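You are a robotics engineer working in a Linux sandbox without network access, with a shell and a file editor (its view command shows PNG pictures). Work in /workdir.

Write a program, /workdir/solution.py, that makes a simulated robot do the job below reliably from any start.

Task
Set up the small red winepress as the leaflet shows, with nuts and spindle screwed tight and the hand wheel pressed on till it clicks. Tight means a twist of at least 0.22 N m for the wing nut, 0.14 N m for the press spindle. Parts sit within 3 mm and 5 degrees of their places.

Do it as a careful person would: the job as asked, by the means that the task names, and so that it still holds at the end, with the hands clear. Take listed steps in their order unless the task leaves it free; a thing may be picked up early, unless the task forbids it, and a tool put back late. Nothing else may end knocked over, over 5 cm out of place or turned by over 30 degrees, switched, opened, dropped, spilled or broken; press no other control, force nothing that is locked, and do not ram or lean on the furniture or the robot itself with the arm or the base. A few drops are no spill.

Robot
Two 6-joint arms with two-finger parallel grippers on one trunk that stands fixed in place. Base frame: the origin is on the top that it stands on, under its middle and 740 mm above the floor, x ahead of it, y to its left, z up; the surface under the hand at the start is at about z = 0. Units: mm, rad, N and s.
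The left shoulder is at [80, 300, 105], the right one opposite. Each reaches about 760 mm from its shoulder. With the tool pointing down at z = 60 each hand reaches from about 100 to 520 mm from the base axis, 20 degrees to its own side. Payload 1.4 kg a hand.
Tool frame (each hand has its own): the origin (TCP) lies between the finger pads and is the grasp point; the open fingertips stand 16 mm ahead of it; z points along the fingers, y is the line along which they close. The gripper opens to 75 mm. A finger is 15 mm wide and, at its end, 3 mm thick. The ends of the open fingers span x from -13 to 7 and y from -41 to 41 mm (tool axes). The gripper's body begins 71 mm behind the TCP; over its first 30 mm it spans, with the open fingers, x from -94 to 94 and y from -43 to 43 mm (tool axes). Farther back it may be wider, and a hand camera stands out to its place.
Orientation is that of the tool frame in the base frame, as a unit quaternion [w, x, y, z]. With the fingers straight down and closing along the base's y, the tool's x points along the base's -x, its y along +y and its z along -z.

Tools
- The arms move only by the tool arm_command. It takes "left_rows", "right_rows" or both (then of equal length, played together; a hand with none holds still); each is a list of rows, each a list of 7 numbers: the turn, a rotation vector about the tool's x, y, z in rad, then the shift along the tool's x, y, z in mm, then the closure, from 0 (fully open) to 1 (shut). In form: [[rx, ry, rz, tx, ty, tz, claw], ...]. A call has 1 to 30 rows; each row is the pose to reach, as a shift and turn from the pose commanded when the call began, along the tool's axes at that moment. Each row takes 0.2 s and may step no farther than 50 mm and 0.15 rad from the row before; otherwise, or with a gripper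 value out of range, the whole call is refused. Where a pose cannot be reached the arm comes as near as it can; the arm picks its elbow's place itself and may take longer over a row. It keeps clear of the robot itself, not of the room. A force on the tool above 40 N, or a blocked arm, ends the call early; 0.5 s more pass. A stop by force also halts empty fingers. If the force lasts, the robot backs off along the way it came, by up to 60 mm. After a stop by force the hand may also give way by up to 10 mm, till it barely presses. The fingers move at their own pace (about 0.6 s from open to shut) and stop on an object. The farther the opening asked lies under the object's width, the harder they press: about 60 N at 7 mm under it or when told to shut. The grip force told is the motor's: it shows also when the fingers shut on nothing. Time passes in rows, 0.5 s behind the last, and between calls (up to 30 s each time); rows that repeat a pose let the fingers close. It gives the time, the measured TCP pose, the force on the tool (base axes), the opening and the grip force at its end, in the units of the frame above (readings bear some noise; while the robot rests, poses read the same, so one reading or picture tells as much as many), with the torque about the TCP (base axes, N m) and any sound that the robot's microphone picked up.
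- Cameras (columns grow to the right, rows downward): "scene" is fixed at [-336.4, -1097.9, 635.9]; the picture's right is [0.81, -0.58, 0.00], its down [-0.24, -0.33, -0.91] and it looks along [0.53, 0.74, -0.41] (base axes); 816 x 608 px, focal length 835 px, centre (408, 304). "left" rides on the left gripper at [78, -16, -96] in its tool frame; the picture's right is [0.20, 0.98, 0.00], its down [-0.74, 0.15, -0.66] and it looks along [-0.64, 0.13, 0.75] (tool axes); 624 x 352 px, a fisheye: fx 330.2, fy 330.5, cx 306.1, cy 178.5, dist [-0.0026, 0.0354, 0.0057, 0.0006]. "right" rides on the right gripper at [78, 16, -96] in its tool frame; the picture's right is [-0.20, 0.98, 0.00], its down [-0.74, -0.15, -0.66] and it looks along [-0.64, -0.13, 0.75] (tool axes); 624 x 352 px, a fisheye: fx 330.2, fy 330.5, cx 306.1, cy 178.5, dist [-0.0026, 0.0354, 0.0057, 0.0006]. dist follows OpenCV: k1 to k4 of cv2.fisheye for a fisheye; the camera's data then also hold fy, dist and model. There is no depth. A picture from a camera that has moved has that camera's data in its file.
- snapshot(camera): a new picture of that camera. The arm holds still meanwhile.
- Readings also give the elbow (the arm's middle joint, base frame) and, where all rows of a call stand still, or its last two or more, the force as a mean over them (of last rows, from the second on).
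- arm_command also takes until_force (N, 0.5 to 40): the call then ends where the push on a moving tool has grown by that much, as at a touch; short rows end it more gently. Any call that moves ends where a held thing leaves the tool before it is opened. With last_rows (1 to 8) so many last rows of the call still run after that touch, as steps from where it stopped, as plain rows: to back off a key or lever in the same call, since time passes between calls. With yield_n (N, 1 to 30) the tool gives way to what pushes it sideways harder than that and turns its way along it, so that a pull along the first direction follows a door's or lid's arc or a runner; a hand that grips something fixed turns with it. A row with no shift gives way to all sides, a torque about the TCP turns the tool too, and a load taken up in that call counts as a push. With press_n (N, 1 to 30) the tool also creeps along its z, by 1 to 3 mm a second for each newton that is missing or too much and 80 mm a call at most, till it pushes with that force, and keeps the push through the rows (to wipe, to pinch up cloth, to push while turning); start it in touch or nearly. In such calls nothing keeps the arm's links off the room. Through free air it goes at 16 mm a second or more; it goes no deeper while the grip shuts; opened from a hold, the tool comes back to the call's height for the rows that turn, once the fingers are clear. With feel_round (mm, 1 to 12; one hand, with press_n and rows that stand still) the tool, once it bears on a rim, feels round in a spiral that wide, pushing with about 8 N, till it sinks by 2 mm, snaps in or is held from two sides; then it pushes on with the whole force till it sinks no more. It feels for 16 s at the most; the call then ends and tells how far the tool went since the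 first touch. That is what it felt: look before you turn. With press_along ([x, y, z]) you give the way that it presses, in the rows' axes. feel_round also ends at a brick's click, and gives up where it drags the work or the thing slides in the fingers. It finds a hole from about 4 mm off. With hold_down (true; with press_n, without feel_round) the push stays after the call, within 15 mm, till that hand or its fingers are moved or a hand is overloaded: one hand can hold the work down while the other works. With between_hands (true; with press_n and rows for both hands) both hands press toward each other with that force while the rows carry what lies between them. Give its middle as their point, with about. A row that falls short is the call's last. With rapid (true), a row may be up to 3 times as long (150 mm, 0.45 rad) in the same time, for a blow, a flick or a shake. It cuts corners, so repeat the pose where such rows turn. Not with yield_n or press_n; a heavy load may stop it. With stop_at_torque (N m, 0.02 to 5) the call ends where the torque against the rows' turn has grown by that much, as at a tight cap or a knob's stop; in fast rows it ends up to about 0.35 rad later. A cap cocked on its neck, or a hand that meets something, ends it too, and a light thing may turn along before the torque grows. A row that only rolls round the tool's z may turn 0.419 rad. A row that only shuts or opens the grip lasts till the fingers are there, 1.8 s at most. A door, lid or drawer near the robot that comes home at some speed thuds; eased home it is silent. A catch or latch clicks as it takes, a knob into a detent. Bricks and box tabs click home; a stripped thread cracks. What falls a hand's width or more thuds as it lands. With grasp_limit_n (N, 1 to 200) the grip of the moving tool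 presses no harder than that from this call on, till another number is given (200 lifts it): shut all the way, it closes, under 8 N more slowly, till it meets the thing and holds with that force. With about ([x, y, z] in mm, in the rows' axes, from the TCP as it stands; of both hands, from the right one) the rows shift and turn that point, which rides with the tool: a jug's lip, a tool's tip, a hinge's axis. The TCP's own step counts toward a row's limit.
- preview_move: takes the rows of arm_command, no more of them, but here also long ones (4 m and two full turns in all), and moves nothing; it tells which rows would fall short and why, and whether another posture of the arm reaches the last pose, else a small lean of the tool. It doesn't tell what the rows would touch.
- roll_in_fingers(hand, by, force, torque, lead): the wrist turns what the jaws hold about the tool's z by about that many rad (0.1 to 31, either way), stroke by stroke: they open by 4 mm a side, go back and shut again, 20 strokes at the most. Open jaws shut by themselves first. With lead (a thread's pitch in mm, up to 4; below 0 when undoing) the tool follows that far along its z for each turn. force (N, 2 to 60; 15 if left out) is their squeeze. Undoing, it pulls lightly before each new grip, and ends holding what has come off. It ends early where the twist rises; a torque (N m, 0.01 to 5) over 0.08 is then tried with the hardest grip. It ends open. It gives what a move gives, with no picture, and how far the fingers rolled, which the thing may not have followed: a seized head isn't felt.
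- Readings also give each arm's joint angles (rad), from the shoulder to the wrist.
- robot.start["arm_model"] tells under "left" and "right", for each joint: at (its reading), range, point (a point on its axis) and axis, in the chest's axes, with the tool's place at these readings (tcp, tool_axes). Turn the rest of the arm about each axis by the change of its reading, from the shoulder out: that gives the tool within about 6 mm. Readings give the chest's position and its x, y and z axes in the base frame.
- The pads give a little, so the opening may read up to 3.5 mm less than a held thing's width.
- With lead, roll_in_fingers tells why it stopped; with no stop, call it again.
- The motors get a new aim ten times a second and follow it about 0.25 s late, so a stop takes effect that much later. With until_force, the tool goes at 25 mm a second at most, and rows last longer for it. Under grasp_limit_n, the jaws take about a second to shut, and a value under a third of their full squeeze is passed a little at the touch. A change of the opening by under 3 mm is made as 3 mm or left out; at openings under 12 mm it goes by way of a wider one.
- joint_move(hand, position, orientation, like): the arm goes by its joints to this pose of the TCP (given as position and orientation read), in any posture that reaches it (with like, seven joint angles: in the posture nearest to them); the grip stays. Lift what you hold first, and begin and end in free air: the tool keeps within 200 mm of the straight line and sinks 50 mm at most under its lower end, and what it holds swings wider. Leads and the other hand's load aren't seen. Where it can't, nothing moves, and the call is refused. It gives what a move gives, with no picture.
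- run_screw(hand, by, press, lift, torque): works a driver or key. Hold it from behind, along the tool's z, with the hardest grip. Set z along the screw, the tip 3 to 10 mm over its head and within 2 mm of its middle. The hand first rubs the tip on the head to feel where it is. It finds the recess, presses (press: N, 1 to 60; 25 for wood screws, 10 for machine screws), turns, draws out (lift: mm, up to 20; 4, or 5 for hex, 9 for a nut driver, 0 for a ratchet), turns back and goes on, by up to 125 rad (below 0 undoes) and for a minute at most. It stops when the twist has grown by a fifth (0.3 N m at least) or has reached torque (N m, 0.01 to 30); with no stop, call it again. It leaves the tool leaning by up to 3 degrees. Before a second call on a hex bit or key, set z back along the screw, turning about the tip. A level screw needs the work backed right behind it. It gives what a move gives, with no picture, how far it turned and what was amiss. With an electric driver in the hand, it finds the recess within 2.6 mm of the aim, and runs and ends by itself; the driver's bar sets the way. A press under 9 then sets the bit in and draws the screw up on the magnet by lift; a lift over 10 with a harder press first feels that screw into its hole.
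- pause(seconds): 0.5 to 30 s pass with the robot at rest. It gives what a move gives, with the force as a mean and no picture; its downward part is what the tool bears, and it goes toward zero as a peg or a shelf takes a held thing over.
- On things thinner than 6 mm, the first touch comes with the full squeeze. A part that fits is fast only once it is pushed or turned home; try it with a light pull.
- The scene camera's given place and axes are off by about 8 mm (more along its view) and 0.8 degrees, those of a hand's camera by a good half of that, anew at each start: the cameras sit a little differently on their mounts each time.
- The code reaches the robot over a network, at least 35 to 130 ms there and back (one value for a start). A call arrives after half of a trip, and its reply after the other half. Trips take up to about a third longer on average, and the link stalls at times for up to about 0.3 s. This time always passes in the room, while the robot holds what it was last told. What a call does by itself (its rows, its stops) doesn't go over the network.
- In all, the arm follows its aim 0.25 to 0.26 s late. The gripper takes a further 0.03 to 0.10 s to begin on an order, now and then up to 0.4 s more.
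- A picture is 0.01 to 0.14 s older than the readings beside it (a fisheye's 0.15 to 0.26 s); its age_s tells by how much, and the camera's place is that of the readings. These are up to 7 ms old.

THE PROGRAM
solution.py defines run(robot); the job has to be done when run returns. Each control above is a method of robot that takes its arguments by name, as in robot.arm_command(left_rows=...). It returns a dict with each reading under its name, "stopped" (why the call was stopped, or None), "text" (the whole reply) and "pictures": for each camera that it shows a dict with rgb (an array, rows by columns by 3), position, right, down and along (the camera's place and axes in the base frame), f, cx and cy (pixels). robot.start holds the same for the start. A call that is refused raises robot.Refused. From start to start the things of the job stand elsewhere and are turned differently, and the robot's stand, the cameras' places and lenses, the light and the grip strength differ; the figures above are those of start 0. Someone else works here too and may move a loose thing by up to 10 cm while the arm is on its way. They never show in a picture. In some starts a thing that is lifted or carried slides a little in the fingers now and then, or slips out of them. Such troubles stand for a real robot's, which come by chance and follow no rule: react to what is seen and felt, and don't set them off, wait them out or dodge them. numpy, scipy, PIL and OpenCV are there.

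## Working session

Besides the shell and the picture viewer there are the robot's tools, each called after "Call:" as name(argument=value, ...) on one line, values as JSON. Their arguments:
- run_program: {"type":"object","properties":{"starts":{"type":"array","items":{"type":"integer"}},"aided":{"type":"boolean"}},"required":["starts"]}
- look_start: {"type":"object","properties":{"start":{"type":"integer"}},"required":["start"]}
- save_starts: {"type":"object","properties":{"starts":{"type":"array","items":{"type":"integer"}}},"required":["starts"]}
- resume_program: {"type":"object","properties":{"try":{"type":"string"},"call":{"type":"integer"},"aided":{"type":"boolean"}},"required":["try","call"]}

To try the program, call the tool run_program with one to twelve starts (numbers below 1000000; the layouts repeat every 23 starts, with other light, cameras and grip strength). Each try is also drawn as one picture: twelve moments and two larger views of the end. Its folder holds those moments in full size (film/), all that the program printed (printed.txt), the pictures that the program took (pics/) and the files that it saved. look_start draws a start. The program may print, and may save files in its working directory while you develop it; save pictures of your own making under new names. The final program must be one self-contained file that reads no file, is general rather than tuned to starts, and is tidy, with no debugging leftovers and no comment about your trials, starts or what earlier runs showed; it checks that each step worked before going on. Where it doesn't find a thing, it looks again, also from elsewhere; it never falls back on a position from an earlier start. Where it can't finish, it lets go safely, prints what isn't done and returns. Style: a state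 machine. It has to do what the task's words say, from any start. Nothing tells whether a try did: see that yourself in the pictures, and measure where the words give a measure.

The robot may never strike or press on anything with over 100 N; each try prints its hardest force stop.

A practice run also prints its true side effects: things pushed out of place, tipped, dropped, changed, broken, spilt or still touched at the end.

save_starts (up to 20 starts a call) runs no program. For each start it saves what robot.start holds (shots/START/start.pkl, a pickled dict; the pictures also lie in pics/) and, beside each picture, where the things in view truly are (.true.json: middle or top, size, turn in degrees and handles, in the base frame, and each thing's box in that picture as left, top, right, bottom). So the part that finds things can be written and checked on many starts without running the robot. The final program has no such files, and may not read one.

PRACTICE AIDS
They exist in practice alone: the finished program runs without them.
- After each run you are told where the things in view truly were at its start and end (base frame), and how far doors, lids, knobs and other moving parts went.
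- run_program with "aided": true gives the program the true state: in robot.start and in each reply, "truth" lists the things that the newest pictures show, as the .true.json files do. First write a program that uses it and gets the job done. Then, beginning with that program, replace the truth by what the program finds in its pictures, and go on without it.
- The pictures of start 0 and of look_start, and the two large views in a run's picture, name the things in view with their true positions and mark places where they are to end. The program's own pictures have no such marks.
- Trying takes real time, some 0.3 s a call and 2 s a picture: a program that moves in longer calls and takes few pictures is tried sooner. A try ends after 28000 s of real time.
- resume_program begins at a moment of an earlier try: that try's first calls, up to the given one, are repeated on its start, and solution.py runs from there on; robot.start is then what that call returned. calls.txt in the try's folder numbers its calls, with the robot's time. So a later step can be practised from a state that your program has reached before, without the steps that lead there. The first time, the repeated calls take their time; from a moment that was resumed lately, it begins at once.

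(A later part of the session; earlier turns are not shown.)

```bash
cd /workdir && cat src/90_job.py
```

```text
# ---------------------------------------------------------------------------
# The job, as a state machine
# ---------------------------------------------------------------------------

PATIENCE = 12
MOST_STROKES = 70
FASTENED = ("nut", "spindle", "wheel")


class State(enum.Enum):
    SURVEY = "survey"
    CHOOSE = "choose"
    SEARCH = "search"
    DRAG = "drag"
    FETCH = "fetch"
    SET_DOWN = "set_down"
    INSERT = "insert"
    CHECK = "check"
    GRIP_THREAD = "grip_thread"
    RUN_DOWN = "run_down"
    TIGHTEN = "tighten"
    CLICK = "click"
    ADVANCE = "advance"
    REVIEW = "review"
    RECOVER = "recover"
    FINISH = "finish"
    DONE = "done"


class Job:
    """Each state is a method that does its work, checks it and returns the next state."""

    def __init__(self, robot):
        self.scene = Scene(robot)
        self.hands = [Hand(self.scene, arm) for arm in self.scene.arms]
        self.planner = Planner(self.scene, self.hands)
        self.todo = {kind: list(part.seats) for kind, part in PARTS.items()}
        self.kind = self.seat = self.thing = self.hand = self.plan = self.berth = self.screwing = None
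        self.setbacks = 0

    def run(self, state=State.SURVEY):
        while state is not State.DONE:
            try:
                state = getattr(self, state.value)()
            except Trouble as trouble:
                print(f"{state.name}: {trouble}")
                state = self.setback(State.RECOVER)
        left = [kind for kind, seats in self.todo.items() if seats]
        print("Not done: " + ", ".join(left) + "." if left else "The winepress is set up.")

    def use(self, hand):
        """Makes a hand the working one, with the other out of its way."""
        self.hand = next(other for other in self.hands if other is not hand)
        self.hand.park()
        self.hand = hand

    def setback(self, state):
        """Goes on to a state, unless the present step has had too many setbacks."""
        self.setbacks += 1
        return state if self.setbacks <= PATIENCE else State.FINISH if self.setbacks <= PATIENCE + 4 else State.DONE

    def miss(self):
        """The thing isn't where it was taken to be; a stave may have been moved with its rack."""
        thing = self.thing
        thing.missed_at.append(thing.middle)
        if thing.parent is self.scene.one("rack") and len(thing.missed_at) == 1:
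            thing = thing.parent
            thing.missed_at.append(thing.middle)
        thing.found = False
        return self.setback(State.SEARCH)

    def survey(self):
        self.scene.take_stock()
        return State.CHOOSE if self.scene.press.known else self.setback(State.SURVEY)

    def choose(self):
        self.kind = next((kind for kind, seats in self.todo.items() if seats), None)
        if self.kind is None:
            return State.REVIEW
        loose = [thing for thing in self.scene.all(self.kind) if not thing.seated]
        found = [thing for thing in loose if thing.known]
        self.thing = (found or loose)[0]
        if not found:
            return self.setback(State.SEARCH)
        seats = self.todo[self.kind]
        misplaced = [thing for thing in found if thing.parent is self.scene.one(PARTS[self.kind].base)]
        if not misplaced:
            seats.insert(0, seats.pop(self.planner.hardest(self.thing, seats)))
        self.seat, self.plan = seats[0], self.planner.plan(misplaced or found, seats[0])
        return State.FETCH if self.plan else self.setback(State.DRAG)

    def search(self):
        """Looks round the place where the thing was last, and then over the whole table."""
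        thing = self.thing.parent if self.thing.found else self.thing
        least = 0.4 if thing.parent else 0.15
        if thing.missed_at:
            place = thing.missed_at[-1] * [1, 1, 0]
            self.use(min(self.hands, key=lambda hand: norm(place - hand.arm.base)))
            top = TopView(self.hand.look_round(place), place[:2] + [[-200], [200]])
            self.scene.locate(thing, top, RESTS[thing.kind], least + 0.1)
        if not thing.found and not (thing.parent and len(thing.missed_at) < 3):
            self.use(self.hands[0])
            top = TopView([picture for hand in self.hands for picture in hand.look_everywhere()], AREA)
            self.scene.locate(thing, top, RESTS[thing.kind], least)
        if thing.parent:
            thing.found = True
            return State.CHECK if thing.seated else State.CHOOSE
        thing.seated = False
        self.setbacks += 0 if thing.found else 2
        return State.CHOOSE

    def drag(self):
        drag = self.planner.drag(self.thing)
        if drag is None:
            print(f"The {self.kind} is out of reach.")
            return State.FINISH
        self.use(drag[0])
        self.hand.drag(self.thing, *drag[1:])
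        return self.miss()

    def fetch(self):
        plan = self.plan
        self.thing, self.berth = plan.thing, None
        self.use(plan.hand)
        if not self.hand.approach(plan.thing, plan.twin, plan.hold):
            return self.miss()
        self.hand.take(plan.thing, plan.twin, plan.hold)
        return State.INSERT if plan.spot is None else State.SET_DOWN

    def set_down(self):
        """Lays the load on the table. What doesn't stand there may roll, and is looked for anew."""
        spot = self.planner.spot_for_load(self.hand) if self.plan.spot is None else self.plan.spot
        self.plan.spot = self.berth = None
        self.hand.set_down(spot)
        self.hand.withdraw()
        standing = spot[2, 2] > 0.9 and self.hand.inspect(self.thing, MOVED_ON_TABLE)
        return self.setback(State.CHOOSE) if standing else self.miss()

    def insert(self):
        self.berth = self.planner.berth_for_load(self.hand, self.seat)
        if self.berth is None:
            return State.SET_DOWN
        self.hand.insert(self.berth)
        self.hand.let_go(self.berth.base)
        self.thing.seated = True
        return State.CHECK

    def sits_well(self):
        part = PARTS[self.kind]
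        aside, above, lean = self.berth.offset(self.thing)
        highest = part.deep + 1 if self.kind in FASTENED else 3
        return aside < (4 if part.stride else 2.2) and above < highest and lean < 5 * DEG

    def seated_pose(self):
        return self.berth.on_axis(self.thing) if self.kind in FASTENED else self.berth.pose(key(0))

    def check(self):
        """Looks whether the part that was let go sits as it should."""
        thing, part = self.thing, PARTS[self.kind]
        self.hand.withdraw()
        if not self.hand.inspect(thing, 2 * LET_GO, self.seated_pose(), self.sits_well):
            return self.miss()
        if not self.sits_well():
            thing.seated = False
            aside, above, lean = self.berth.offset(thing)
            raise Trouble(f"the {self.kind} is {aside:.1f} mm beside its seat, {above:.1f} mm above it "
                          f"and leans by {lean / DEG:.0f} degrees")
        if part.stride:
            thing.put(self.seated_pose(), part.play, self.berth.base, self.seated_pose())
        self.screwing = None
        return State.GRIP_THREAD if self.kind in THREADS else State.CLICK if self.kind in FASTENED else State.ADVANCE

    def grip_thread(self):
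        if self.screwing is None:
            self.screwing = Screwing(self.thing, *self.planner.window(self.thing))
            self.use(self.screwing.hand)
        if self.screwing.strokes > MOST_STROKES:
            self.screwing.let_go()
            return State.FINISH
        self.screwing.take_hold()
        return State.TIGHTEN if self.screwing.snug else State.RUN_DOWN

    def run_down(self):
        self.screwing.run_down()
        if self.screwing.snug:
            return State.TIGHTEN
        self.hand.arm.relax()
        return State.GRIP_THREAD

    def tighten(self):
        if not self.screwing.tighten():
            self.hand.arm.relax()
            return State.GRIP_THREAD
        self.screwing.let_go()
        self.hand.inspect(self.thing, 3 * ON_THREAD)
        return State.ADVANCE

    def click(self):
        hand, thumb = self.planner.thumb(self.thing)
        self.use(hand)
        clicked = hand.press(self.thing, thumb)
        hand.inspect(self.thing, 2 * LET_GO, self.berth.pose(key(0)))
        if not clicked:
            raise Trouble("the wheel didn't click")
        return State.ADVANCE

    def advance(self):
        self.todo[self.kind].pop(0)
        self.thing.missed_at = []
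        self.setbacks, self.thing = 0, None
        for hand in self.hands:
            hand.tried = []
        return State.CHOOSE

    def review(self):
        """The beaker is the one part that nothing holds in place, so it gets a last look."""
        self.kind, self.thing = "beaker", self.scene.one("beaker")
        self.berth = Berth(self.scene.press, PARTS["beaker"].seats[0], np.eye(4))
        self.use(min(self.hands, key=lambda hand: norm(self.thing.middle - hand.arm.base)))
        seen = self.hand.inspect(self.thing, 2 * LET_GO, self.berth.pose(key(0)), self.sits_well)
        if not seen or self.berth.offset(self.thing)[0] > 3.5:
            self.todo["beaker"] = [self.berth.seat]
            return State.CHECK
        return State.FINISH

    def recover(self):
        """Gets the working hand clear after a trouble, and goes back to the step that has to be redone."""
        if self.hand is None:
            return State.SURVEY
        hand, arm, thing = self.hand, self.hand.arm, self.thing
        if arm.held:
            part = PARTS[self.kind]
            aside, above, _ = self.berth.offset(thing) if self.berth else (np.inf, np.inf, 0)
            if hand.has_load() and aside < 5 and above < part.caught:
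                thing.seated = True
            elif not hand.has_load():
                thing.seated = aside < 15 and above < part.entry[0, 2] + 10
            if thing.seated or not hand.has_load():
                hand.let_go(self.berth.base if thing.seated else None)
                if not thing.seated:
                    return self.miss()
        elif arm.claw == 1:
            arm.grip(arm.opening + 15)
        if self.berth:
            self.berth.base.loosen(5 * PLAY)
        hand.withdraw()
        arm.fix_aim()
        if arm.held:
            return State.INSERT if self.setbacks % 2 and hand.hold.fits(arm.opening) else State.SET_DOWN
        return State.CHECK if thing and thing.seated else State.CHOOSE

    def finish(self):
        """Lays down what is still held and takes the hands clear."""
        for self.hand in self.hands if self.scene.bench else ():
            arm = self.hand.arm
            arm.fix_aim()
            if arm.held and self.hand.has_load():
                self.hand.set_down(self.planner.spot_for_load(self.hand))
            elif arm.claw == 1:
                arm.held = None
                arm.grip(arm.opening + 15)
            self.hand.park()
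        return State.DONE


def run(robot):
    Job(robot).run()
```

```bash
cd /workdir && cat src/60_arm.py src/70_scene.py
```

```text
# ---------------------------------------------------------------------------
# Driving a soft arm with friction
# ---------------------------------------------------------------------------

FULL_OPENING = 75.0
STIFFNESS = np.array([80.0, 80.0, 80.0, 10.0, 10.0, 10.0]) * 1000
SLACK = np.array([0.12, 0.12, 0.15, 0.2, 0.2, 0.2]) * DEG
READING_NOISE = np.full(6, 0.03 * DEG)
MOUNTS = {1: motion([78, -16, -96, -0.599, -0.488, 1.304]), -1: motion([78, 16, -96, -0.516, -0.633, 1.690])}
SWINGS = lattice([1], *[(-1, 1)] * 5) * [1.0, 1.5, 1.5, 1.5, 1.5, 1.2] * DEG
ORIGIN = np.zeros(3)


class Trouble(Exception):
    """Something didn't go as it should; the state machine decides what follows."""


def paced(path, speeds):
    """Rows along a joint path, at about the given mm a row for each leg, eased at both ends."""
    poses = forward(path, 0)
    steps = six_vector(inv(poses[:-1]) @ poses[1:])
    times = np.r_[0, np.cumsum(np.maximum(norm(steps[:, :3]), 330 * norm(steps[:, 3:])) / speeds + 1e-6)]
    rows = int(times[-1]) + 4
    rates = np.minimum(1, np.minimum(np.arange(1, rows + 1) / 2, np.arange(rows, 0, -1) ** 1.5 / 8))
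    at = times[-1] * np.cumsum(rates) / rates.sum()
    return np.stack([np.interp(at, times, joint) for joint in path.T], 1)


def within_limits(q, margin):
    return np.clip(q, JOINT_LOW + margin, JOINT_HIGH - margin)


def give(frames, point):
    """How far each joint's aim has to lie beyond the joint for a point of the tool to press down with 1 N."""
    return -jacobian(frames, apply(frames[-1], point))[..., 2] / STIFFNESS


class Friction:
    """Learns how far each joint's aim has to lead the joint: friction, sag and the load's weight."""

    def __init__(self):
        self.belief = Belief()
        band, growth = np.array([0.22, 0.3, 0.3, 0.4, 0.4, 0.3]), np.array([0, 0.1, 0.07, 0.1, 0.1, 0.1])
        self.model = self.belief.add(np.r_[band, growth, np.zeros(12)] * DEG,
                                     np.repeat([0.12, 0.04, 0.15, 0.06], 6) * DEG)
        self.weight = self.belief.add(np.zeros(1), [0.0])

    def terms(self, q, direction):
        load = gravity_torque(q)
        factors = np.stack([direction, direction * np.abs(load), np.ones_like(q), load], -2)
        lift = -give(links(q, 0), ORIGIN)
        return np.concatenate([factors[..., k, None, :] * np.eye(6) for k in range(4)] + [lift[..., None]], -1)

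    def lead(self, q, direction):
        return self.terms(q, direction + 0 * q) @ np.r_[self.model.value, self.weight.value]

    def learn(self, q, direction, lead, spread):
        weight = np.diag(np.ones(6) / spread ** 2)
        surprise = np.clip(lead - self.lead(q, direction), -5 * spread, 5 * spread)
        self.belief.loosen(self.model, np.repeat([0.01, 0, 0.04, 0], 6) * DEG)
        self.belief.update([[(self.terms(q, direction), weight, weight @ surprise)]])

    def expect_load(self, spread):
        self.belief.reset(self.weight, np.zeros(1), [spread])


class Arm:
    def __init__(self, robot, belief, hand):
        self.robot, self.belief, self.hand = robot, belief, hand
        self.side = 1 if hand == "left" else -1
        base = Frame(belief, None, belief.add(np.eye(4), [8, 8, 8, 0.03, 0.03, 0.03]))
        flex, flex_spread = np.array([[0, 0.7, 0.95, 7, 13, 13], [0.1, 0.4, 0.4, 2, 3, 4]]) / 1000
        errors = belief.add(np.r_[np.zeros(6), flex], np.r_[np.full(6, 0.035), flex_spread])
        self.tool = Tool(base, self.side, errors, belief.add(np.zeros(6), SLACK), self.joints(robot.start))
        self.eye = Frame(belief, self.tool, belief.add(MOUNTS[self.side], [3, 3, 5, 0.006, 0.006, 0.006]))
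        self.friction, self.wood = Friction(), np.zeros(3)
        self.reply, self.held, self.claw = robot.start, None, 0.0
        self.forget_aim()

    q = property(lambda self: self.tool.q)
    pose = property(lambda self: self.tool.pose)
    opening = property(lambda self: self.reply[self.hand + "_opening"])
    twist = property(lambda self: self.reply[self.hand + "_ft_torque"][2])
    base = property(lambda self: np.array([60.0, 300.0 * self.side, 0.0]))

    def joints(self, reply):
        q = np.array(reply[self.hand + "_joint angles"], float)[[0, 1, 3, 4, 5, 6]]
        return (q - [0, 0, 0, 0, np.pi / 2, 0]) * [-self.side, 1, 1, 1, -self.side, -self.side]

    def read(self, reply):
        q = self.joints(reply)
        self.belief.fade(self.tool.slack, np.exp(-norm(q - self.q) / 1.5), SLACK)
        self.belief.loosen(self.tool.slack, READING_NOISE)
        self.reply, self.tool.q = reply, q

    def forget_aim(self):
        """Rows count from the commanded pose; after a stop that is only known roughly."""
        self.aim, self.aim_known, self.direction = self.q, False, np.zeros(6)

    def fix_aim(self):
        """In free air, a joint move makes the commanded pose known again."""
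        if self.aim_known:
            return
        aim = within_limits(self.aim, 0.02)
        pose = forward(aim, self.side)
        x, y, z, w = Rotation.from_matrix(pose[:3, :3]).as_quat().tolist()
        try:
            self.read(self.robot.joint_move(hand=self.hand, position=pose[:3, 3].tolist(), orientation=[w, x, y, z]))
            self.aim, self.aim_known = aim, True
        except self.robot.Refused:
            pass

    def send(self, aims, **options):
        """Plays joint aims as rows, split where a step or a call would be too long."""
        aims = np.r_[[self.aim], within_limits(aims, 0.005)]
        poses = forward(aims, self.side)
        steps = six_vector(inv(poses[:-1]) @ poses[1:])
        parts = np.maximum(norm(steps[:, :3]) / 46, norm(steps[:, 3:]) / 0.14).astype(int) + 1
        aims = np.concatenate([np.linspace(a, b, n + 1)[1:] for a, b, n in zip(aims, aims[1:], parts)])
        for chunk in np.array_split(aims, -(-len(aims) // 30)):
            steps = six_vector(inv(forward(self.aim, self.side)) @ forward(chunk, self.side))
            rows = np.c_[steps[:, 3:], steps[:, :3], np.full(len(steps), self.claw)].tolist()
            try:
                reply = self.robot.arm_command(**{self.hand + "_rows": rows}, **options)
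            except self.robot.Refused as refusal:
                raise Trouble(f"a move of the {self.hand} arm was refused: {refusal}")
            self.read(reply)
            self.aim = chunk[-1]
            if reply["stopped"] or any("out of reach" in key for key in reply):
                self.forget_aim()
                raise Trouble(f"the {self.hand} arm stopped short: {reply['stopped'] or 'out of reach'}")

    def lead_for(self, rows):
        """The aims that take the joints along the rows against their friction."""
        directions, last = [], self.q
        for q in rows:
            self.direction = np.clip(self.direction + (q - last) / (0.08 * DEG), -1, 1)
            directions.append(self.direction)
            last = q
        return rows + self.friction.lead(rows, np.array(directions))

    def bear(self, rows, point, forces, swings=0.0):
        """Follows rows while a point of the tool presses down with the given forces.

        Meanwhile all joints swing to and fro, which keeps them from sticking and rocks the tool about that point.
        """
        frames = self.tool.frames(rows[-1])
        swing = SWINGS[norm(SWINGS @ jacobian(frames, apply(frames[-1], point))[:, :3]).argmin()]
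        beats = swings * (-1) ** (np.arange(len(rows)) // 2)
        self.direction = np.zeros(6)
        bends = forces[:, None] * give(self.tool.frames(rows), point)
        self.send(rows + self.friction.lead(rows, self.direction) + bends + np.outer(beats, swing))

    def settle(self, q, point):
        """In free air, a swing that dies down leaves the joints nearer to their aims than a plain move does."""
        self.bear(np.tile(q, (18, 1)), point, np.zeros(18), np.r_[np.linspace(1, 0.2, 17), 0])
        self.friction.learn(self.q, self.direction, self.aim - self.q, 0.17 * DEG)

    def follow(self, path, speed=32, free=True):
        """Runs along a joint path. In free air the arm has to arrive, and its lag is learnt from."""
        rows, aim_known = paced(np.r_[[self.q], path], speed), self.aim_known
        self.send(self.lead_for(np.r_[rows, rows[-1:]]))
        if free and norm((self.tool.pose_at(within_limits(rows[-1], 0.01)) - self.pose)[:3, 3]) > 24 - 10 * aim_known:
            raise Trouble(f"the {self.hand} arm is held back")
        if free:
            spread = np.where(np.abs(self.direction) > 0.99, 0.25, 0.7) * DEG
            self.friction.learn(self.q, self.direction, self.aim - self.q, spread)

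    def straight(self, pose, start=None):
        """The joint path on which the tool goes straight to a pose."""
        return self.tool.joints_for(between(self.pose if start is None else start, pose, np.linspace(0, 1, 13)[1:]))

    def relax(self):
        """Takes the strain off the joints, so that the tool stays where it is and pushes nothing."""
        self.direction = np.zeros(6)
        self.send(np.linspace(self.aim, self.q + self.friction.lead(self.q, self.direction), 3)[1:])

    def grip(self, opening, force=200):
        self.claw = float(np.clip(1 - opening / FULL_OPENING, 0, 1))
        self.send([self.aim] * 2, grasp_limit_n=force)

    def still_picture(self):
        """A picture that keeps its camera's place when the arm moves on."""
        return self.snapshot(types.SimpleNamespace(pose=self.eye.pose, local=self.eye.local))

    def snapshot(self, eye=None):
        data = self.robot.snapshot(camera=self.hand)["pictures"][self.hand]
        return Picture(data, eye or self.eye, self.opening, self.wood)
# ---------------------------------------------------------------------------
# The scene: both arms and all things, kept up to date from pictures
# ---------------------------------------------------------------------------

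# Postures of the left arm (mirrored for the right) whose pictures cover its side of the table.
SURVEY = np.array([
    [1.3, -0.15, 1.5, 1.4, 0.7, -1.9], [1.1, 0.2, 1.35, 1.3, 0.95, -1.85], [1.05, -0.35, 1.85, 1.4, 0.95, -1.85],
    [0.05, -0.1, 1.55, 1.25, 0.8, -1.8], [-0.35, 0.1, 1.25, 1.3, 0.45, -1.8], [-0.2, -0.4, 1.55, 1.45, 0, 0],
    [-0.35, -0.2, 1.55, 1.45, -0.8, 1.85], [0.25, -0.1, 1.65, 1.3, -0.85, 1.8], [-0.3, -0.55, 1.85, 1.45, -0.9, 1.8]])
SURVEY_OPENINGS = (75, 15, 45, 15, 15, 75, 15, 30, 15)
PARK = np.array([0.6, -0.5, 1.6, 1.35, 0, 0])
FINDING_ORDER = ("press", "ring", "hoop", "yoke", "rack", "block", "plunger", "wheel", "beaker", "parcel", "spindle", "nut")
ON_TABLE = np.array([1, 1, 0.02, 2e-4, 2e-4, 0.02])
USUAL_SUPPORT = {"parcel": 0.35, "spindle": 0.56, "beaker": 0.63, "nut": 0.66}
CONVINCING, DOUBTFUL = 0.62, 0.45
COARSE_TO_FINE = ((12, 5), (8, 2.5), (4, 1.3), (3, 0.8))


def mirrored(q, side):
    return q * [side, 1, 1, 1, side, side]


class Sighting:
    """A shape that is fixed to a frame, as one picture shows it."""

    def __init__(self, picture, frame, shape, screens, reach, offset=np.eye(4)):
        self.picture, self.frame, self.offset = picture, frame, offset
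        self.edges = Edges(picture, shape, self.pose, screens, reach)

    @property
    def pose(self):
        return inv(self.picture.eye.pose) @ self.frame.pose @ self.offset

    def term(self, blur):
        T, G = self.frame.relative(self.picture.eye)
        return (adjoint(inv(self.offset)) @ G, *self.edges.pull(T @ self.offset, blur))


class Scene:
    def __init__(self, robot):
        self.belief = Belief()
        self.arms = [Arm(robot, self.belief, hand) for hand in ("left", "right")]
        counts = dict.fromkeys(SHAPES, 1) | {"stave": 8, "nut": 2}
        self.things = [Thing(self.belief, kind) for kind, count in counts.items() for _ in range(count)]
        self.press, self.bench = self.one("press"), None
        for stave, place in zip(self.all("stave"), RACK_PLACES):
            stave.put(place, [0.4, 0.4, 0.1, 0.002, 0.002, 0.01], self.one("rack"))

    def all(self, kind):
        return [thing for thing in self.things if thing.kind == kind]

    def one(self, kind):
        return self.all(kind)[0]

    def fit(self, sightings, schedule):
        """Updates the belief from the sightings that `sightings(reach)` makes, coarse to fine."""
        def rounds():
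            for reach, blur in schedule:
                seen = [sighting for sighting in sightings(reach) if sighting.edges.count > 3]
                for _ in range(3):
                    yield [sighting.term(blur) for sighting in seen]
        self.belief.update(rounds())

    def sightings(self, pictures, things, reach):
        known = [thing for thing in self.things if thing.known]
        poses = np.array([thing.pose for thing in known])
        for picture in pictures:
            seen = inv(picture.eye.pose) @ poses
            middles = np.array([apply(T, thing.shape.middle) for T, thing in zip(seen, known)])
            cones = np.arcsin(np.minimum(1, [thing.shape.radius for thing in known] / norm(middles)))
            for k, thing in enumerate(known):
                if thing in things and angle_between(middles[k], UP) < 1.0 + cones[k]:
                    near = np.flatnonzero(angle_between(middles, middles[k]) < cones + cones[k])
                    screens = [apply(seen[j], known[j].shape.triangles) for j in near if j != k]
                    yield Sighting(picture, thing, thing.shape, [picture.gripper] + screens, reach)

    def finger_sightings(self, pictures, reach):
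        for picture, side in itertools.product(pictures, (1, -1)):
            others = np.r_[GRIPPER_BODY.triangles, THICK_FINGERS[-side].triangles - [0, side * picture.opening / 2, 0]]
            screens = [apply(inv(picture.eye.local.value), others)]
            yield Sighting(picture, picture.eye.parent, FINGERS[side], screens, reach, shift(y=side * picture.opening / 2))

    def survey(self):
        """Takes pictures from above with both hands. Each keeps the arm's slack at its moment."""
        for arm in self.arms:
            arm.fix_aim()
            part = np.linspace(0, 1, 9)[1:]
            lean = turn(2, arm.q[0]) @ turn(1, -0.55 * part) @ turn(2, -arm.q[0])
            lift = shift(z=(270 - arm.pose[2, 3]) * part) @ about(arm.pose[:3, 3], lean) @ arm.pose
            arm.follow(np.r_[arm.tool.joints_for(lift), [mirrored(PARK, arm.side)]])
        pictures = []
        for arm in self.arms:
            for q, opening in zip(mirrored(SURVEY, arm.side), SURVEY_OPENINGS):
                arm.claw = 1 - opening / FULL_OPENING
                arm.follow(np.linspace(arm.q, q, 30))
                tool = Tool(arm.tool.parent, arm.side, arm.tool.errors, self.belief.add(np.zeros(6), SLACK), arm.q)
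                pictures.append(arm.snapshot(Frame(self.belief, tool, arm.eye.local)))
            arm.follow(np.linspace(arm.q, mirrored(PARK, arm.side), 30))
        return pictures

    def find_mount(self, arm, pictures):
        """Tries the camera all round its given place, and keeps the place from which the fingers fit best."""
        seen = list(self.finger_sightings([picture for picture in pictures if picture.wood is arm.wood], 30))
        moves = shift(*lattice(span(8, 1), span(8, 1), span(12, 2)).T)
        scores = sum(sighting.edges.agreement(inv(moves) @ sighting.pose, 2).sum(1) for sighting in seen)
        arm.eye.local.value = arm.eye.local.value @ moves[scores.argmax()]

    def calibrate(self, pictures):
        """Finds the arms' errors from the fingers, from shared features and from the table's plane."""
        for arm in self.arms:
            self.find_mount(arm, pictures)
        self.fit(lambda reach: self.finger_sightings(pictures, reach), COARSE_TO_FINE[1:])
        for picture in pictures:
            picture.place_gripper()
        features = {picture: picture.features() for picture in pictures}
        overlaps = [Overlap(a, b, features) for a, b in itertools.combinations(pictures, 2)]
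        overlaps = [overlap for overlap in overlaps if overlap.rays.shape[1] >= 8]
        self.belief.update([overlap.term(blur) for overlap in overlaps] for blur in (30, 20, 12, 8, 5, 3, 2, 1, 1))
        table = table_plane(pictures)
        for arm in self.arms:
            arm.tool.parent.local.value = inv(table) @ arm.tool.parent.pose
        ahead = level_grid((120, -150), (500, 150), 10).reshape(-1, 3)
        for arm in self.arms:
            own = [(picture, apply(inv(picture.eye.pose), ahead)) for picture in pictures if picture.wood is arm.wood]
            seen = [picture.tints_at(points[picture.shows(points, [picture.gripper])]) for picture, points in own]
            arm.wood[:] = np.median(np.concatenate(seen), 0)
        return overlaps

    def take_stock(self):
        """Surveys the table, calibrates both arms and finds the things."""
        lasting = len(self.belief.unknowns)
        pictures = self.survey()
        overlaps = self.calibrate(pictures)
        top = TopView(pictures, AREA)
        self.bench = Bench(top)
        sheet = find_leaflet(np.concatenate([overlap.points() for overlap in overlaps]))
        if sheet is not None:
            self.one("leaflet").put(sheet, ON_TABLE * [2, 2, 1, 1, 1, 0.5])
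        for kind in FINDING_ORDER:
            for thing in self.all(kind):
                self.locate(thing, top, RESTS[kind][:1], 0.15)
        self.fit(lambda reach: self.sightings(pictures, self.parts(), reach), COARSE_TO_FINE[2:])
        self.belief.drop_after(lasting)

    def parts(self):
        return [thing for thing in self.things if thing.known and thing.kind != "leaflet"]

    def support(self, picture, thing):
        """How well the picture bears out a thing's outline, against what is usual; 0 if it hardly shows it."""
        for sighting in self.sightings([picture], [thing], 3):
            if sighting.edges.count > 12:
                return sighting.edges.agreement(sighting.pose, 0.9).mean() / USUAL_SUPPORT.get(thing.kind, 0.72)
        return 0.0

    def examine(self, arm, thing, doubt, frame=None, instead=None):
        """Fits the scene to a new picture and tells how well it bears the thing out.

        The fit is tried with the thing as it was, shifted by `doubt` and at `instead`; if none of these
        convinces, also with the arm farther off. A thing that no fit finds is left as it was.
        """
        picture, eye = arm.snapshot(), arm.eye.pose[:3, 3]
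        near = [other for other in self.parts() if other is thing or norm(other.middle - eye) < 200 + other.shape.radius]
        before = self.belief.save()

        def attempt(scale, handicap, pose=None, wide=False):
            self.belief.restore(before)
            if pose is not None:
                thing.local.value = thing.local.value @ inv(thing.pose) @ pose
            thing.loosen(scale * doubt, frame)
            self.belief.loosen(arm.tool.slack, 3 * SLACK * wide)
            self.fit(lambda reach: self.sightings([picture], near, reach), ((26, 10),) * wide + COARSE_TO_FINE)
            support = self.support(picture, thing)
            return support - handicap, support, self.belief.save()

        outcomes = [attempt(0.1, 0), attempt(1, 0.1)] + ([] if instead is None else [attempt(0.3, -0.03, instead)])
        if max(outcome[1] for outcome in outcomes) < CONVINCING + 0.15:
            outcomes += [attempt(0.1, 0.1, instead, True), attempt(1.5, 0.15, None, True)]
        _, support, state = max(outcomes, key=lambda outcome: outcome[0])
        self.belief.restore(state if support > DOUBTFUL else before)
        if support <= DOUBTFUL:
            near = [other for other in near if other is not thing]
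            self.fit(lambda reach: self.sightings([picture], near, reach), COARSE_TO_FINE)
        return support

    def locate(self, thing, top, rests, least_merit):
        """Looks for a thing wherever the table is free."""
        thing.found = False
        staves = [stave.local.value for stave in self.all("stave") if stave.parent is thing and stave.found]
        shape = make_rack(staves) if thing.kind == "rack" else thing.shape
        grid = top.grid + 4 * UP
        allowed = (self.bench.inset(grid) > -30) & (np.minimum(self.distance(grid, 10), STAND.distance(grid)) > 3)
        screens = {picture: [picture.gripper] for picture in top.pictures}
        guesses = [Guess(thing.kind, shape, pose, top.pictures, screens) for rest in rests
                   for pose in top.candidates(thing.kind, shape, *rest, allowed, 3 if shape.radius > 50 else 8)]
        guesses = [guess for guess in guesses if self.distance(apply(guess.pose, shape.skin), 0).min() > -5
                   and sum(norm(guess.middle - place) < 10 for place in thing.missed_at) < 3]
        best = max(guesses, key=lambda guess: guess.merit, default=None)
        if best and best.merit > least_merit:
            thing.put(best.pose, 2 * ON_TABLE)
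            self.bench.take_in(apply(best.pose, shape.skin))

    def distance(self, points, enough, but=()):
        """The distance of points from the things, exact up to `enough`."""
        nearest = np.full(points.shape[:-1], float(enough))
        solids = [(thing.shape, thing.pose) for thing in self.things if thing.known and thing not in but]
        for shape, pose in solids:
            offsets = points - apply(pose, shape.middle)
            near = np.einsum("...i,...i", offsets, offsets) < (shape.radius + enough) ** 2
            if near.any():
                nearest[near] = np.minimum(nearest[near], shape.distance(apply(inv(pose), points[near])))
        return nearest
```

```bash
cd /workdir && cat src/78_parts.py src/80_plans.py
```

```text
# ---------------------------------------------------------------------------
# How each part is held, where it goes and how it gets there
# ---------------------------------------------------------------------------

def spins(count):
    return turn(2, np.arange(count) * 2 * np.pi / count)


def key(z, xy=(0, 0), twist=0, down=0):
    """A pose relative to a seat (mm, degrees), with the force that the hand presses down with there (N)."""
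    return np.array([*xy, z, 0, 0, twist * DEG, down], float)


def feel(rim, depth, twist=0, down=1.5):
    """Comes down on a rim without a push, and then presses on into it, turning to and fro."""
    return [key(rim - 1), key(rim - 2, twist=twist, down=down), key(rim - depth, twist=-twist, down=down)]


class Pinch(typing.NamedTuple):
    """The fingers close on a point of a part along `azimuth`, turned by `tilt` about the part's x axis.

    The point lies `depth` ahead of the TCP. For a pinch that only just holds, the fingertips `sink` on to the table.
    """
    point: tuple
    azimuth: float
    width: float
    depth: float
    tilt: float = 0
    sink: float = 0
    leeway: float = 3


class Hold:
    """A pinch, with the tool pitched about the line along which the fingers close."""

    def __init__(self, pinch, pitch, fit_to_seat=False):
        self.pinch = (shift(*pinch.point) @ turn(0, pinch.tilt * DEG) @ turn(2, (pinch.azimuth - 90) * DEG)
                      @ turn(1, np.pi - pitch))
        self.pose, self.pitch, self.fit_to_seat = self.pinch @ shift(z=-pinch.depth), pitch, fit_to_seat
        self.width, self.sink, self.leeway = pinch.width, pinch.sink, pinch.leeway
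        self.opening = min(FULL_OPENING, pinch.width + 15 - pinch.sink)
        self.cost = norm(np.array(pinch.point[:2])) / 70 + pinch.sink

    def fits(self, opening):
        return self.width - 3 - self.leeway < opening < self.width + self.leeway


class Part:
    """One step of the leaflet.

    `seats` lie in the frame of `base`. The part looks the same after each of the `twins` and fits its
    seat after each of the `turns`. `entry` leads through free air to just above the seat or its rim.
    `catch` finds the way past that rim, to below the height `caught`, with aims `stride` apart. `home`
    leads on to below the height `deep`, where the part is let go. The tool pitches by up to `pitch`
    degrees at the seat; the `spare` pinches serve only to move the part on the table. Once in, the part
    can lean by about `lean` rad.
    """

    def __init__(self, base, seats, twins, pinches, entry, home, catch=(), caught=2.2, deep=2.2, stride=0.0,
                 turns=None, spare=(), pitch=70, force=200, lift=16, lean=0.003):
        self.base, self.seats, self.force, self.lift = base, seats, force, lift
        self.play = np.array([0.4, 0.4, 0.4, lean, lean, 0.03])
        self.caught, self.deep, self.stride = caught, deep, stride
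        self.twins, self.turns = twins, twins if turns is None else turns
        self.entry, self.catch, self.home = (np.reshape(keys, (-1, 7)) for keys in (entry, catch, home))
        self.course = np.r_[self.entry, self.catch[-1:], self.home[-1:]]
        self.course[:, 2] = self.course[:, 2].clip(0)
        self.holds = [Hold(pinch, angle * DEG, pinch in pinches and abs(angle) <= pitch)
                      for pinch in (*pinches, *spare) for angle in span(130, 5)]


class Thread:
    """How a screwed part is turned: the pinches to take it by, and the twist at which it is surely tight."""

    def __init__(self, lead, twins, pinches, opening, snug, tight):
        self.lead, self.twins, self.pinches, self.opening = lead, twins, pinches, opening
        self.snug, self.tight = snug, tight


class Berth:
    """A seat, with the turn in which a part goes into it."""

    def __init__(self, base, seat, turned):
        self.base, self.seat, self.turned = base, seat, turned

    frame = property(lambda self: self.base.pose @ self.seat)

    def pose(self, keys):
        return self.frame @ motion(keys[..., :6]) @ self.turned

    def place(self, thing):
        """A thing's pose as a key."""
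        return np.r_[six_vector(inv(self.frame) @ thing.pose @ inv(self.turned)), 0]

    def offset(self, thing):
        """How far a thing is beside its seat and above it (mm), and how far it leans (rad)."""
        T = inv(self.frame) @ thing.pose
        return norm(T[:2, 3]), T[2, 3], angle_between(T[:3, 2], UP)

    def on_axis(self, thing):
        """The pose of a thing that stands straight over its seat, at the height and turn that it has."""
        T = inv(self.frame) @ thing.pose
        return self.frame @ shift(z=T[2, 3]) @ turn(2, heading(T[:, 0]))


ROUND = spins(24)
STUD_RIM = STUD_TOP - SHOULDER_Z
PLUNGER_SEAT = PLATE_TOP + PARCEL_HEIGHT + 1
SPINDLE_SEAT = PLUNGER_SEAT + PLUNGER_HEIGHT - SHOULDER_Z
SPINDLE_RIM = YOKE_HEIGHT - SPINDLE_SEAT
PARTS = {
    "beaker": Part("press", [shift(*BEAKER_SPOT, SPOT_TOP)], ROUND, [Pinch((0, 0, 28), 0, 53, 10)], force=20,
                   entry=[key(12, (-11, -11)), key(2, (-11, -11)), key(2)], home=[key(-1), key(-1, down=0.5)]),
    "ring": Part("press", [shift(z=TRAY_FLOOR)], spins(8), [Pinch((47.3, 0, 15), azimuth, 18.6, 10) for azimuth in (0, 180)],
                 entry=[key(16), key(7)], home=[*feel(4, 3, 2, 1), key(-1, down=1)], stride=0.8),
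    "parcel": Part("press", [shift(z=PLATE_TOP)], ROUND, [Pinch((0, 0, 23), 0, 58, 10)], force=4,
                   entry=[key(26), key(4)], home=[key(-1), key(-1, down=0.5)]),
    "stave": Part("ring", spins(8) @ shift(x=SLOT_RADIUS), spins(2), [Pinch((0, 0, 78), 0, 12, 8), Pinch((0, 0, 78), 90, 26, 11)],
                  lift=28, entry=[key(33), key(25.5)], catch=feel(RING_HEIGHT, 6, down=2), caught=19, stride=1.6,
                  home=[key(3, down=1.5)], deep=15, lean=0.015),
    "hoop": Part("ring", [shift(z=STAVE_LENGTH - HOOP_SKIRT)], spins(8),
                 [Pinch((50.4, 0, 14.5), azimuth, 15, 11) for azimuth in (0, 180)], entry=[key(24), key(16.5)],
                 catch=feel(HOOP_SKIRT, 4, 2, 1), caught=11.5, stride=0.8, home=[key(7, down=1)], deep=9.5),
    "plunger": Part("press", [shift(z=PLUNGER_SEAT)], ROUND, [Pinch((0, 0, 57), 0, 27.8, 10)],
                    entry=[key(63), key(30), key(5)], home=[key(-1), key(-1, down=0.5)], deep=3),
    "yoke": Part("press", [shift(z=SHOULDER_Z) @ turn(2, np.pi / 2)], spins(2),
                 [Pinch((x, 0, 9), 90, 27.8, 11) for x in (0, -35, 35, -70, 70)], entry=[key(34), key(29.5)],
                 catch=feel(STUD_RIM, 6, 1), caught=22.5, stride=0.8, home=[key(0, down=1.5)], deep=10),
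    "nut": Part("press", shift(y=np.array([-POST_Y, POST_Y]), z=SHOULDER_Z + YOKE_HEIGHT), spins(2),
                [Pinch((0, 0, 15), 0, 37.6, 12), Pinch((0, 0, 15), 0, 37.6, 17.5, sink=4)],
                spare=[Pinch((0, 0, 10.9), azimuth, 18, 12, tilt=90, leeway=7) for azimuth in (90, -90)],
                turns=ROUND, pitch=115, entry=[key(21), key(15)], catch=feel(STUD_RIM - YOKE_HEIGHT, 4, 4),
                caught=10.4, stride=0.8, home=[key(7, twist=-15, down=1.5)], deep=10.4),
    "spindle": Part("yoke", [shift(z=SPINDLE_SEAT)], spins(2), [Pinch((0, 0, 56.5), 0, 29, 10)], turns=ROUND, pitch=115,
                    spare=[Pinch((0, 0, 8), 0, 13.5, 13), Pinch((0, 0, 28), 0, 13.5, 12)],
                    entry=[key(SPINDLE_RIM + 9), key(SPINDLE_RIM + 3.5)], catch=feel(SPINDLE_RIM, 5, 4),
                    caught=SPINDLE_RIM - 1.4, stride=0.8, home=[key(SPINDLE_RIM - 6, twist=-15, down=1.5)],
                    deep=SPINDLE_RIM - 1.4),
    "wheel": Part("spindle", [shift(z=HEX_TOP)], ROUND, [Pinch((0, 0, 8), 0, 58, 12)], entry=[key(22), key(16.5)],
                  catch=feel(PEG_TOP - HEX_TOP - 1, 5, 4), caught=11, stride=0.8, home=[key(2, down=3)], deep=11),
}
THREADS = {
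    "nut": Thread(1.25, spins(2), [Pinch((0, 0, 16), 0, 37.6, 11), Pinch((-13, 0, 17), 90, 3.4, 12)], 56, 0.22, 0.34),
    "spindle": Thread(2.5, spins(72), [Pinch((0, 0, 56.5), 90, 28, 10)], 46, 0.18, 0.27),
}
# ---------------------------------------------------------------------------
# Choosing arms, holds and postures
# ---------------------------------------------------------------------------

FINGER_EDGE = np.array([6.5, 0.0, 16.0])
FINGERTIP = np.array([0.0, 0.0, 14.0])
THUMB_OPENING = 31.0
CLICK_FORCES = np.arange(6.0, 49, 6)


def descent(*heights):
    return shift(z=np.array(heights, float))


class Plan:
    """Which arm takes which thing by which hold, and where to: a seat, or a spot on the table."""

    def __init__(self, cost, hand, thing, twin, hold):
        self.cost, self.hand, self.thing, self.twin, self.hold = cost, hand, thing, twin, hold
        self.spot = None


class Planner:
    def __init__(self, scene, hands):
        self.scene, self.hands = scene, hands
        self.random = np.random.default_rng(0)

    def strain(self, hand, poses, opening, thing=None, lenient=False):
        """How awkward each row of tool poses is; infinite where one is out of reach or the hand is in the table.

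        Given the thing that is handled, the room round the whole arm counts too.
        """
        balls = hand_balls(hand.arm.side, opening)
        lowest = (poses[..., 2, :3] @ balls[:, :3].T + poses[..., 2, 3:] - balls[:, 3]).min((-1, -2))
        q = hand.arm.tool.joints_for(poses)
        slack = joint_room(q).min(-1) + 0.03 * lenient
        reached = (slack > 0.03) & (lowest > -2 * lenient)
        cost = np.where(reached, 0.1 / slack.clip(0.03), np.inf)
        for tried in hand.tried:
            cost += 2 * np.exp(-(norm(q - tried).min(-1) / 0.3) ** 2)
        if thing and reached.any():
            room = hand.room(q[reached].reshape(-1, 6), opening, [thing], True) + 2 * lenient
            room = room.reshape(reached.sum(), -1).min(1)
            cost[reached] += np.where(room > 0.5, 6 / (room.clip(0) + 1), np.inf)
        return cost

    def holds(self, hand, thing, to_seat):
        """The holds in which the hand touches the part with its pads alone."""
        holds = [hold for hold in PARTS[thing.kind].holds if hold.fit_to_seat or not to_seat]
        for hold in holds:
            balls = hand_balls(hand.arm.side, hold.opening)
            if (thing.shape.distance(apply(hold.pose, balls[:, :3])) - balls[:, 3]).min() > 2:
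                yield hold

    def seatings(self, hand, thing, grasp, width, seat, lenient=False):
        """The strain of putting a part into a seat, for each of the turns in which it fits."""
        part = PARTS[thing.kind]
        poses = Berth(self.scene.one(part.base), seat, part.turns[:, None]).pose(part.course) @ grasp
        return self.strain(hand, poses, width + 8, thing, lenient)

    def berth_for_load(self, hand, seat):
        """The best way into the seat for what the hand holds; None if there is none."""
        thing = hand.arm.held
        part = PARTS[thing.kind]
        costs = self.seatings(hand, thing, inv(thing.local.value), hand.hold.width, seat, lenient=True)
        if np.isfinite(costs.min()):
            return Berth(self.scene.one(part.base), seat, part.turns[costs.argmin()])

    def pickings(self, hand, thing, poses, hold, roughly=False):
        """The strain of taking a part that lies at some poses, for each of its twins; `roughly` skips the room round it."""
        part = PARTS[thing.kind]
        grasps = poses[..., None, :, :] @ part.twins @ hold.pose
        pitch = np.arccos(-grasps[..., 2, 2].clip(-1, 1))
        usable = (np.abs(grasps[..., 2, 1]) < 0.4) & (pitch < (26 if hold.sink else 71) * DEG)
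        cost = np.full(usable.shape, np.inf)
        if usable.any():
            course = descent(0, part.lift) @ grasps[usable][:, None]
            cost[usable] = self.strain(hand, course, hold.opening, None if roughly else thing)
        return cost + 0.75 * pitch ** 2 + hold.cost

    def endings(self, thing, seat):
        """The arms and holds with which a part can be put into the seat, with their strain."""
        endings = [(hand, hold, self.seatings(hand, thing, hold.pose, hold.width, seat).min() + 0.75 * hold.pitch ** 2)
                   for hand in self.hands for hold in self.holds(hand, thing, True)]
        return [ending for ending in endings if np.isfinite(ending[2])]

    def hardest(self, thing, seats):
        """The index of the seat that is hardest to get at; it is filled while there is most room."""
        def ease(seat):
            return sum(np.exp(-strain - 2 * hold.pitch ** 2) for _, hold, strain in self.endings(thing, seat)
                       if hold.width == PARTS[thing.kind].holds[0].width)
        return int(np.argmin([ease(seat) for seat in seats])) if len(seats) > 2 else 0

    def best_pick(self, thing, pose, endings):
        plans = [Plan(np.inf, None, thing, None, None)]
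        for hand, hold, strain in endings:
            costs = self.pickings(hand, thing, pose, hold)
            plans.append(Plan(strain + costs.min(), hand, thing, PARTS[thing.kind].twins[costs.argmin()], hold))
        return min(plans, key=lambda plan: plan.cost)

    def clearance(self, thing, poses, enough):
        """The free space round a thing in each of some poses on the table."""
        skin = apply(poses, thing.shape.skin[::5])
        room = np.minimum(self.scene.distance(skin, enough, [thing]), STAND.distance(skin))
        return np.minimum(room, self.scene.bench.inset(skin) + 15).min(-1)

    def free_spots(self, thing):
        """For each way to lay a thing down: free poses on the table and how cramped they are."""
        for rest, _ in STEADY_RESTS[thing.kind]:
            middle = apply(rest, thing.shape.middle) * [1, 1, 0]
            x, y, yaw = self.random.uniform((130, -600, -np.pi), (560, 700, np.pi), (5000, 3)).T
            poses = shift(x, y) @ turn(2, yaw) @ shift(*-middle) @ rest
            bare = self.scene.bench.bare(apply(poses, thing.shape.skin[::5])).min(-1)
            room = self.clearance(thing, poses, 50)
            free = room > 20
            yield poses[free], (50 - room[free]) / 20 + 2 * (bare[free] < 8)

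    def spot_for_load(self, hand):
        """Where the hand can lay down what it holds."""
        thing = hand.arm.held
        for spots, cramped in self.free_spots(thing):
            spots = (spots[:, None] @ PARTS[thing.kind].twins[:2]).reshape(-1, 4, 4)
            poses = hand.tool_pose(descent(0, 20) @ spots[:, None])
            costs = np.repeat(cramped, 2) + self.strain(hand, poses, hand.hold.opening, lenient=True) + 10 * np.abs(poses[:, 0, 2, 1])
            costs += norm((poses[:, 0] - hand.arm.pose)[:, :2, 3]) / 300
            best = np.argsort(costs)[:80]
            costs = costs[best] + self.strain(hand, poses[best], hand.hold.opening, thing, lenient=True)
            if np.isfinite(costs.min(initial=np.inf)):
                return spots[best[costs.argmin()]]
        raise Trouble(f"there is no place to lay the {thing.kind} down")

    def first_legs(self, thing):
        """Some easy and some less easy ways to take a thing, wherever it is to go."""
        plans = [Plan(cost, hand, thing, twin, hold) for hand in self.hands for hold in self.holds(hand, thing, False)
                 for cost, twin in zip(self.pickings(hand, thing, thing.pose, hold), PARTS[thing.kind].twins)
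                 if np.isfinite(cost)]
        plans.sort(key=lambda plan: plan.cost)
        return [plans[k] for k in np.unique(np.geomspace(1, len(plans), 20).astype(int) - 1)] if plans else []

    def detour(self, thing, endings):
        """The best way to lay a thing down elsewhere, from where it can go to its seat, and the cost of both legs."""
        legs, best, least = self.first_legs(thing), None, np.inf
        for spots, cramped in self.free_spots(thing) if legs and endings else ():
            useful = sorted(endings, key=lambda ending: ending[2] + self.pickings(
                ending[0], thing, spots[:60], ending[1], roughly=True).min(initial=np.inf))[:14]
            courses = np.array([descent(0, 20) @ spots[:, None] @ leg.twin @ leg.hold.pose for leg in legs])
            there = np.array([leg.cost + self.strain(leg.hand, course, leg.hold.opening) for leg, course in zip(legs, courses)])
            there += 0.75 * np.arccos(-courses[:, :, 0, 2, 2].clip(-1, 1)) ** 2
            hopeful = np.argsort(there.min(0) + cramped)[:1200]
            onward = np.min([strain + self.pickings(hand, thing, spots[hopeful], hold, True).min(1)
                             for hand, hold, strain in useful], 0)
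            for k in hopeful[np.argsort((there.min(0) + cramped)[hopeful] + onward)[:30]]:
                onward = cramped[k] + self.best_pick(thing, spots[k], useful).cost
                for leg, course, cost in zip(legs, courses[:, k], there[:, k] + onward):
                    if cost < least:
                        cost += self.strain(leg.hand, course[None], leg.hold.opening, thing)[0]
                        if cost < least:
                            best, least, leg.spot = leg, cost, spots[k] @ leg.twin
            if best:
                break
        return best, least

    def plan(self, things, seat):
        """The next carry that takes one of the things to the seat or nearer to it; None if there is none."""
        endings = self.endings(things[0], seat)
        plan = min((self.best_pick(thing, thing.pose, endings) for thing in things), key=lambda plan: plan.cost)
        if plan.cost > 7:
            for thing in things:
                detour, cost = self.detour(thing, endings)
                if cost + 2 < plan.cost:
                    return detour
        return plan if np.isfinite(plan.cost) else None

    def hook(self, hand, thing, way):
        """The shut fingertips' poses just behind the nearest wall of a thing that is to go along `way`."""
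        azimuth, pitch, roll = lattice(span(20, 20), np.arange(5, 66, 10), span(105, 15)).T * DEG
        turned = turn(2, heading(-way) + azimuth) @ turn(1, np.pi - pitch) @ turn(2, roll) @ shift(z=-16)
        balls = hand_balls(hand.arm.side, 0)[:2 * len(FINGER_BALLS)]
        fingers = apply(turned, balls[:, :3])
        lifts = shift(z=2.5 - (fingers[..., 2] - balls[:, 3]).min(1))
        places = shift(*(thing.middle * [1, 1, 0] - span(thing.shape.radius + 30, 4)[:, None] * way).T)
        poses = places @ (lifts @ turned)[:, None]
        gaps = (thing.shape.distance(apply(inv(thing.pose) @ poses, balls[:, :3])) - balls[:, 3]).min(-1)
        behind = np.logical_or.accumulate(gaps < -1, 1) & (gaps > 4)
        return poses[np.arange(len(poses)), behind.argmax(1)][behind.any(1)], pitch[behind.any(1)]

    def drag(self, thing):
        """The hand, the hooking pose and the shift that draw a thing to where it is easier to take."""
        best, least = None, np.inf
        for hand, angle in itertools.product(self.hands, span(180, 20)[1:] * DEG):
            way = apply(turn(2, angle), unit((hand.arm.base - thing.middle) * [1, 1, 0]))
            shifts = np.arange(0, 131, 10)[:, None] * way
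            room = self.clearance(thing, shift(*shifts.T) @ thing.pose, 30)
            reach = norm((thing.middle + shifts - hand.arm.base)[:, :2])
            free = np.minimum.accumulate(room) > min(2, room[0] - 1)
            gain = np.where(free, room / 12 - np.abs(reach - 400) / 40, -np.inf)
            if gain[3:].max() > gain[0]:
                pull = shifts[3 + gain[3:].argmax()]
                poses, pitch = self.hook(hand, thing, way)
                course = np.array([shift(z=25), np.eye(4), shift(*pull / 2), shift(*pull)]) @ poses[:, None]
                costs = self.strain(hand, course, 0, thing) + 3 * pitch ** 2 - gain[3:].max()
                if costs.min(initial=np.inf) < least:
                    best, least = (hand, poses[costs.argmin()], pull), costs.min()
        return best

    def window(self, thing):
        """The hand, its grips and the range of bearings that give the longest strokes on a screwed part."""
        thread, axis = THREADS[thing.kind], shift(*thing.pose[:3, 3])
        best, most = None, 0
        for hand, pitch in itertools.product(self.hands, np.arange(20, 66, 5) * DEG):
            bearings = heading(thing.middle - hand.arm.base) + span(175, 5) * DEG
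            grips = np.array([turn(2, (90 - pinch.azimuth) * DEG) @ Hold(pinch, pitch).pose for pinch in thread.pinches])
            free = self.strain(hand, axis @ turn(2, bearings)[:, None] @ grips, thread.opening, thing) < 2.5
            for run in np.split(np.arange(len(free)), np.flatnonzero(np.diff(free)) + 1):
                score = min(len(run), 27) - 4 * pitch
                if free[run[0]] and score > most:
                    best, most = (hand, grips, bearings[run[0]], bearings[run[-1]]), score
        if not best:
            raise Trouble(f"no hand can turn the {thing.kind}")
        return best

    def thumb(self, wheel):
        """The hand and the pose, relative to the wheel's web, in which two fingertips can press hardest."""
        azimuth, pitch = lattice(span(180, 10)[1:], np.arange(15, 61, 5)).T * DEG
        turned = turn(2, azimuth) @ turn(1, np.pi - pitch) @ shift(*-FINGER_EDGE)
        web, options = apply(wheel.pose, WEB_TOP * UP), []
        for hand in self.hands:
            poses = shift(*web) @ descent(14, -4) @ turned[:, None]
            q = hand.arm.tool.joints_for(shift(*web) @ turned)
            bend = give(hand.arm.tool.frames(q), FINGER_EDGE)
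            force = (CLICK_FORCES * (joint_room(q[:, None] + CLICK_FORCES[:, None] * bend[:, None]) > 0.01)).max(1)
            costs = self.strain(hand, poses, THUMB_OPENING, wheel) - force / 4 + 100 * norm(bend)
            options.append((costs.min(), hand, turned[costs.argmin()]))
        cost, hand, pose = min(options, key=lambda option: option[0])
        if not np.isfinite(cost):
            raise Trouble("no hand can press on the wheel")
        return hand, pose
```

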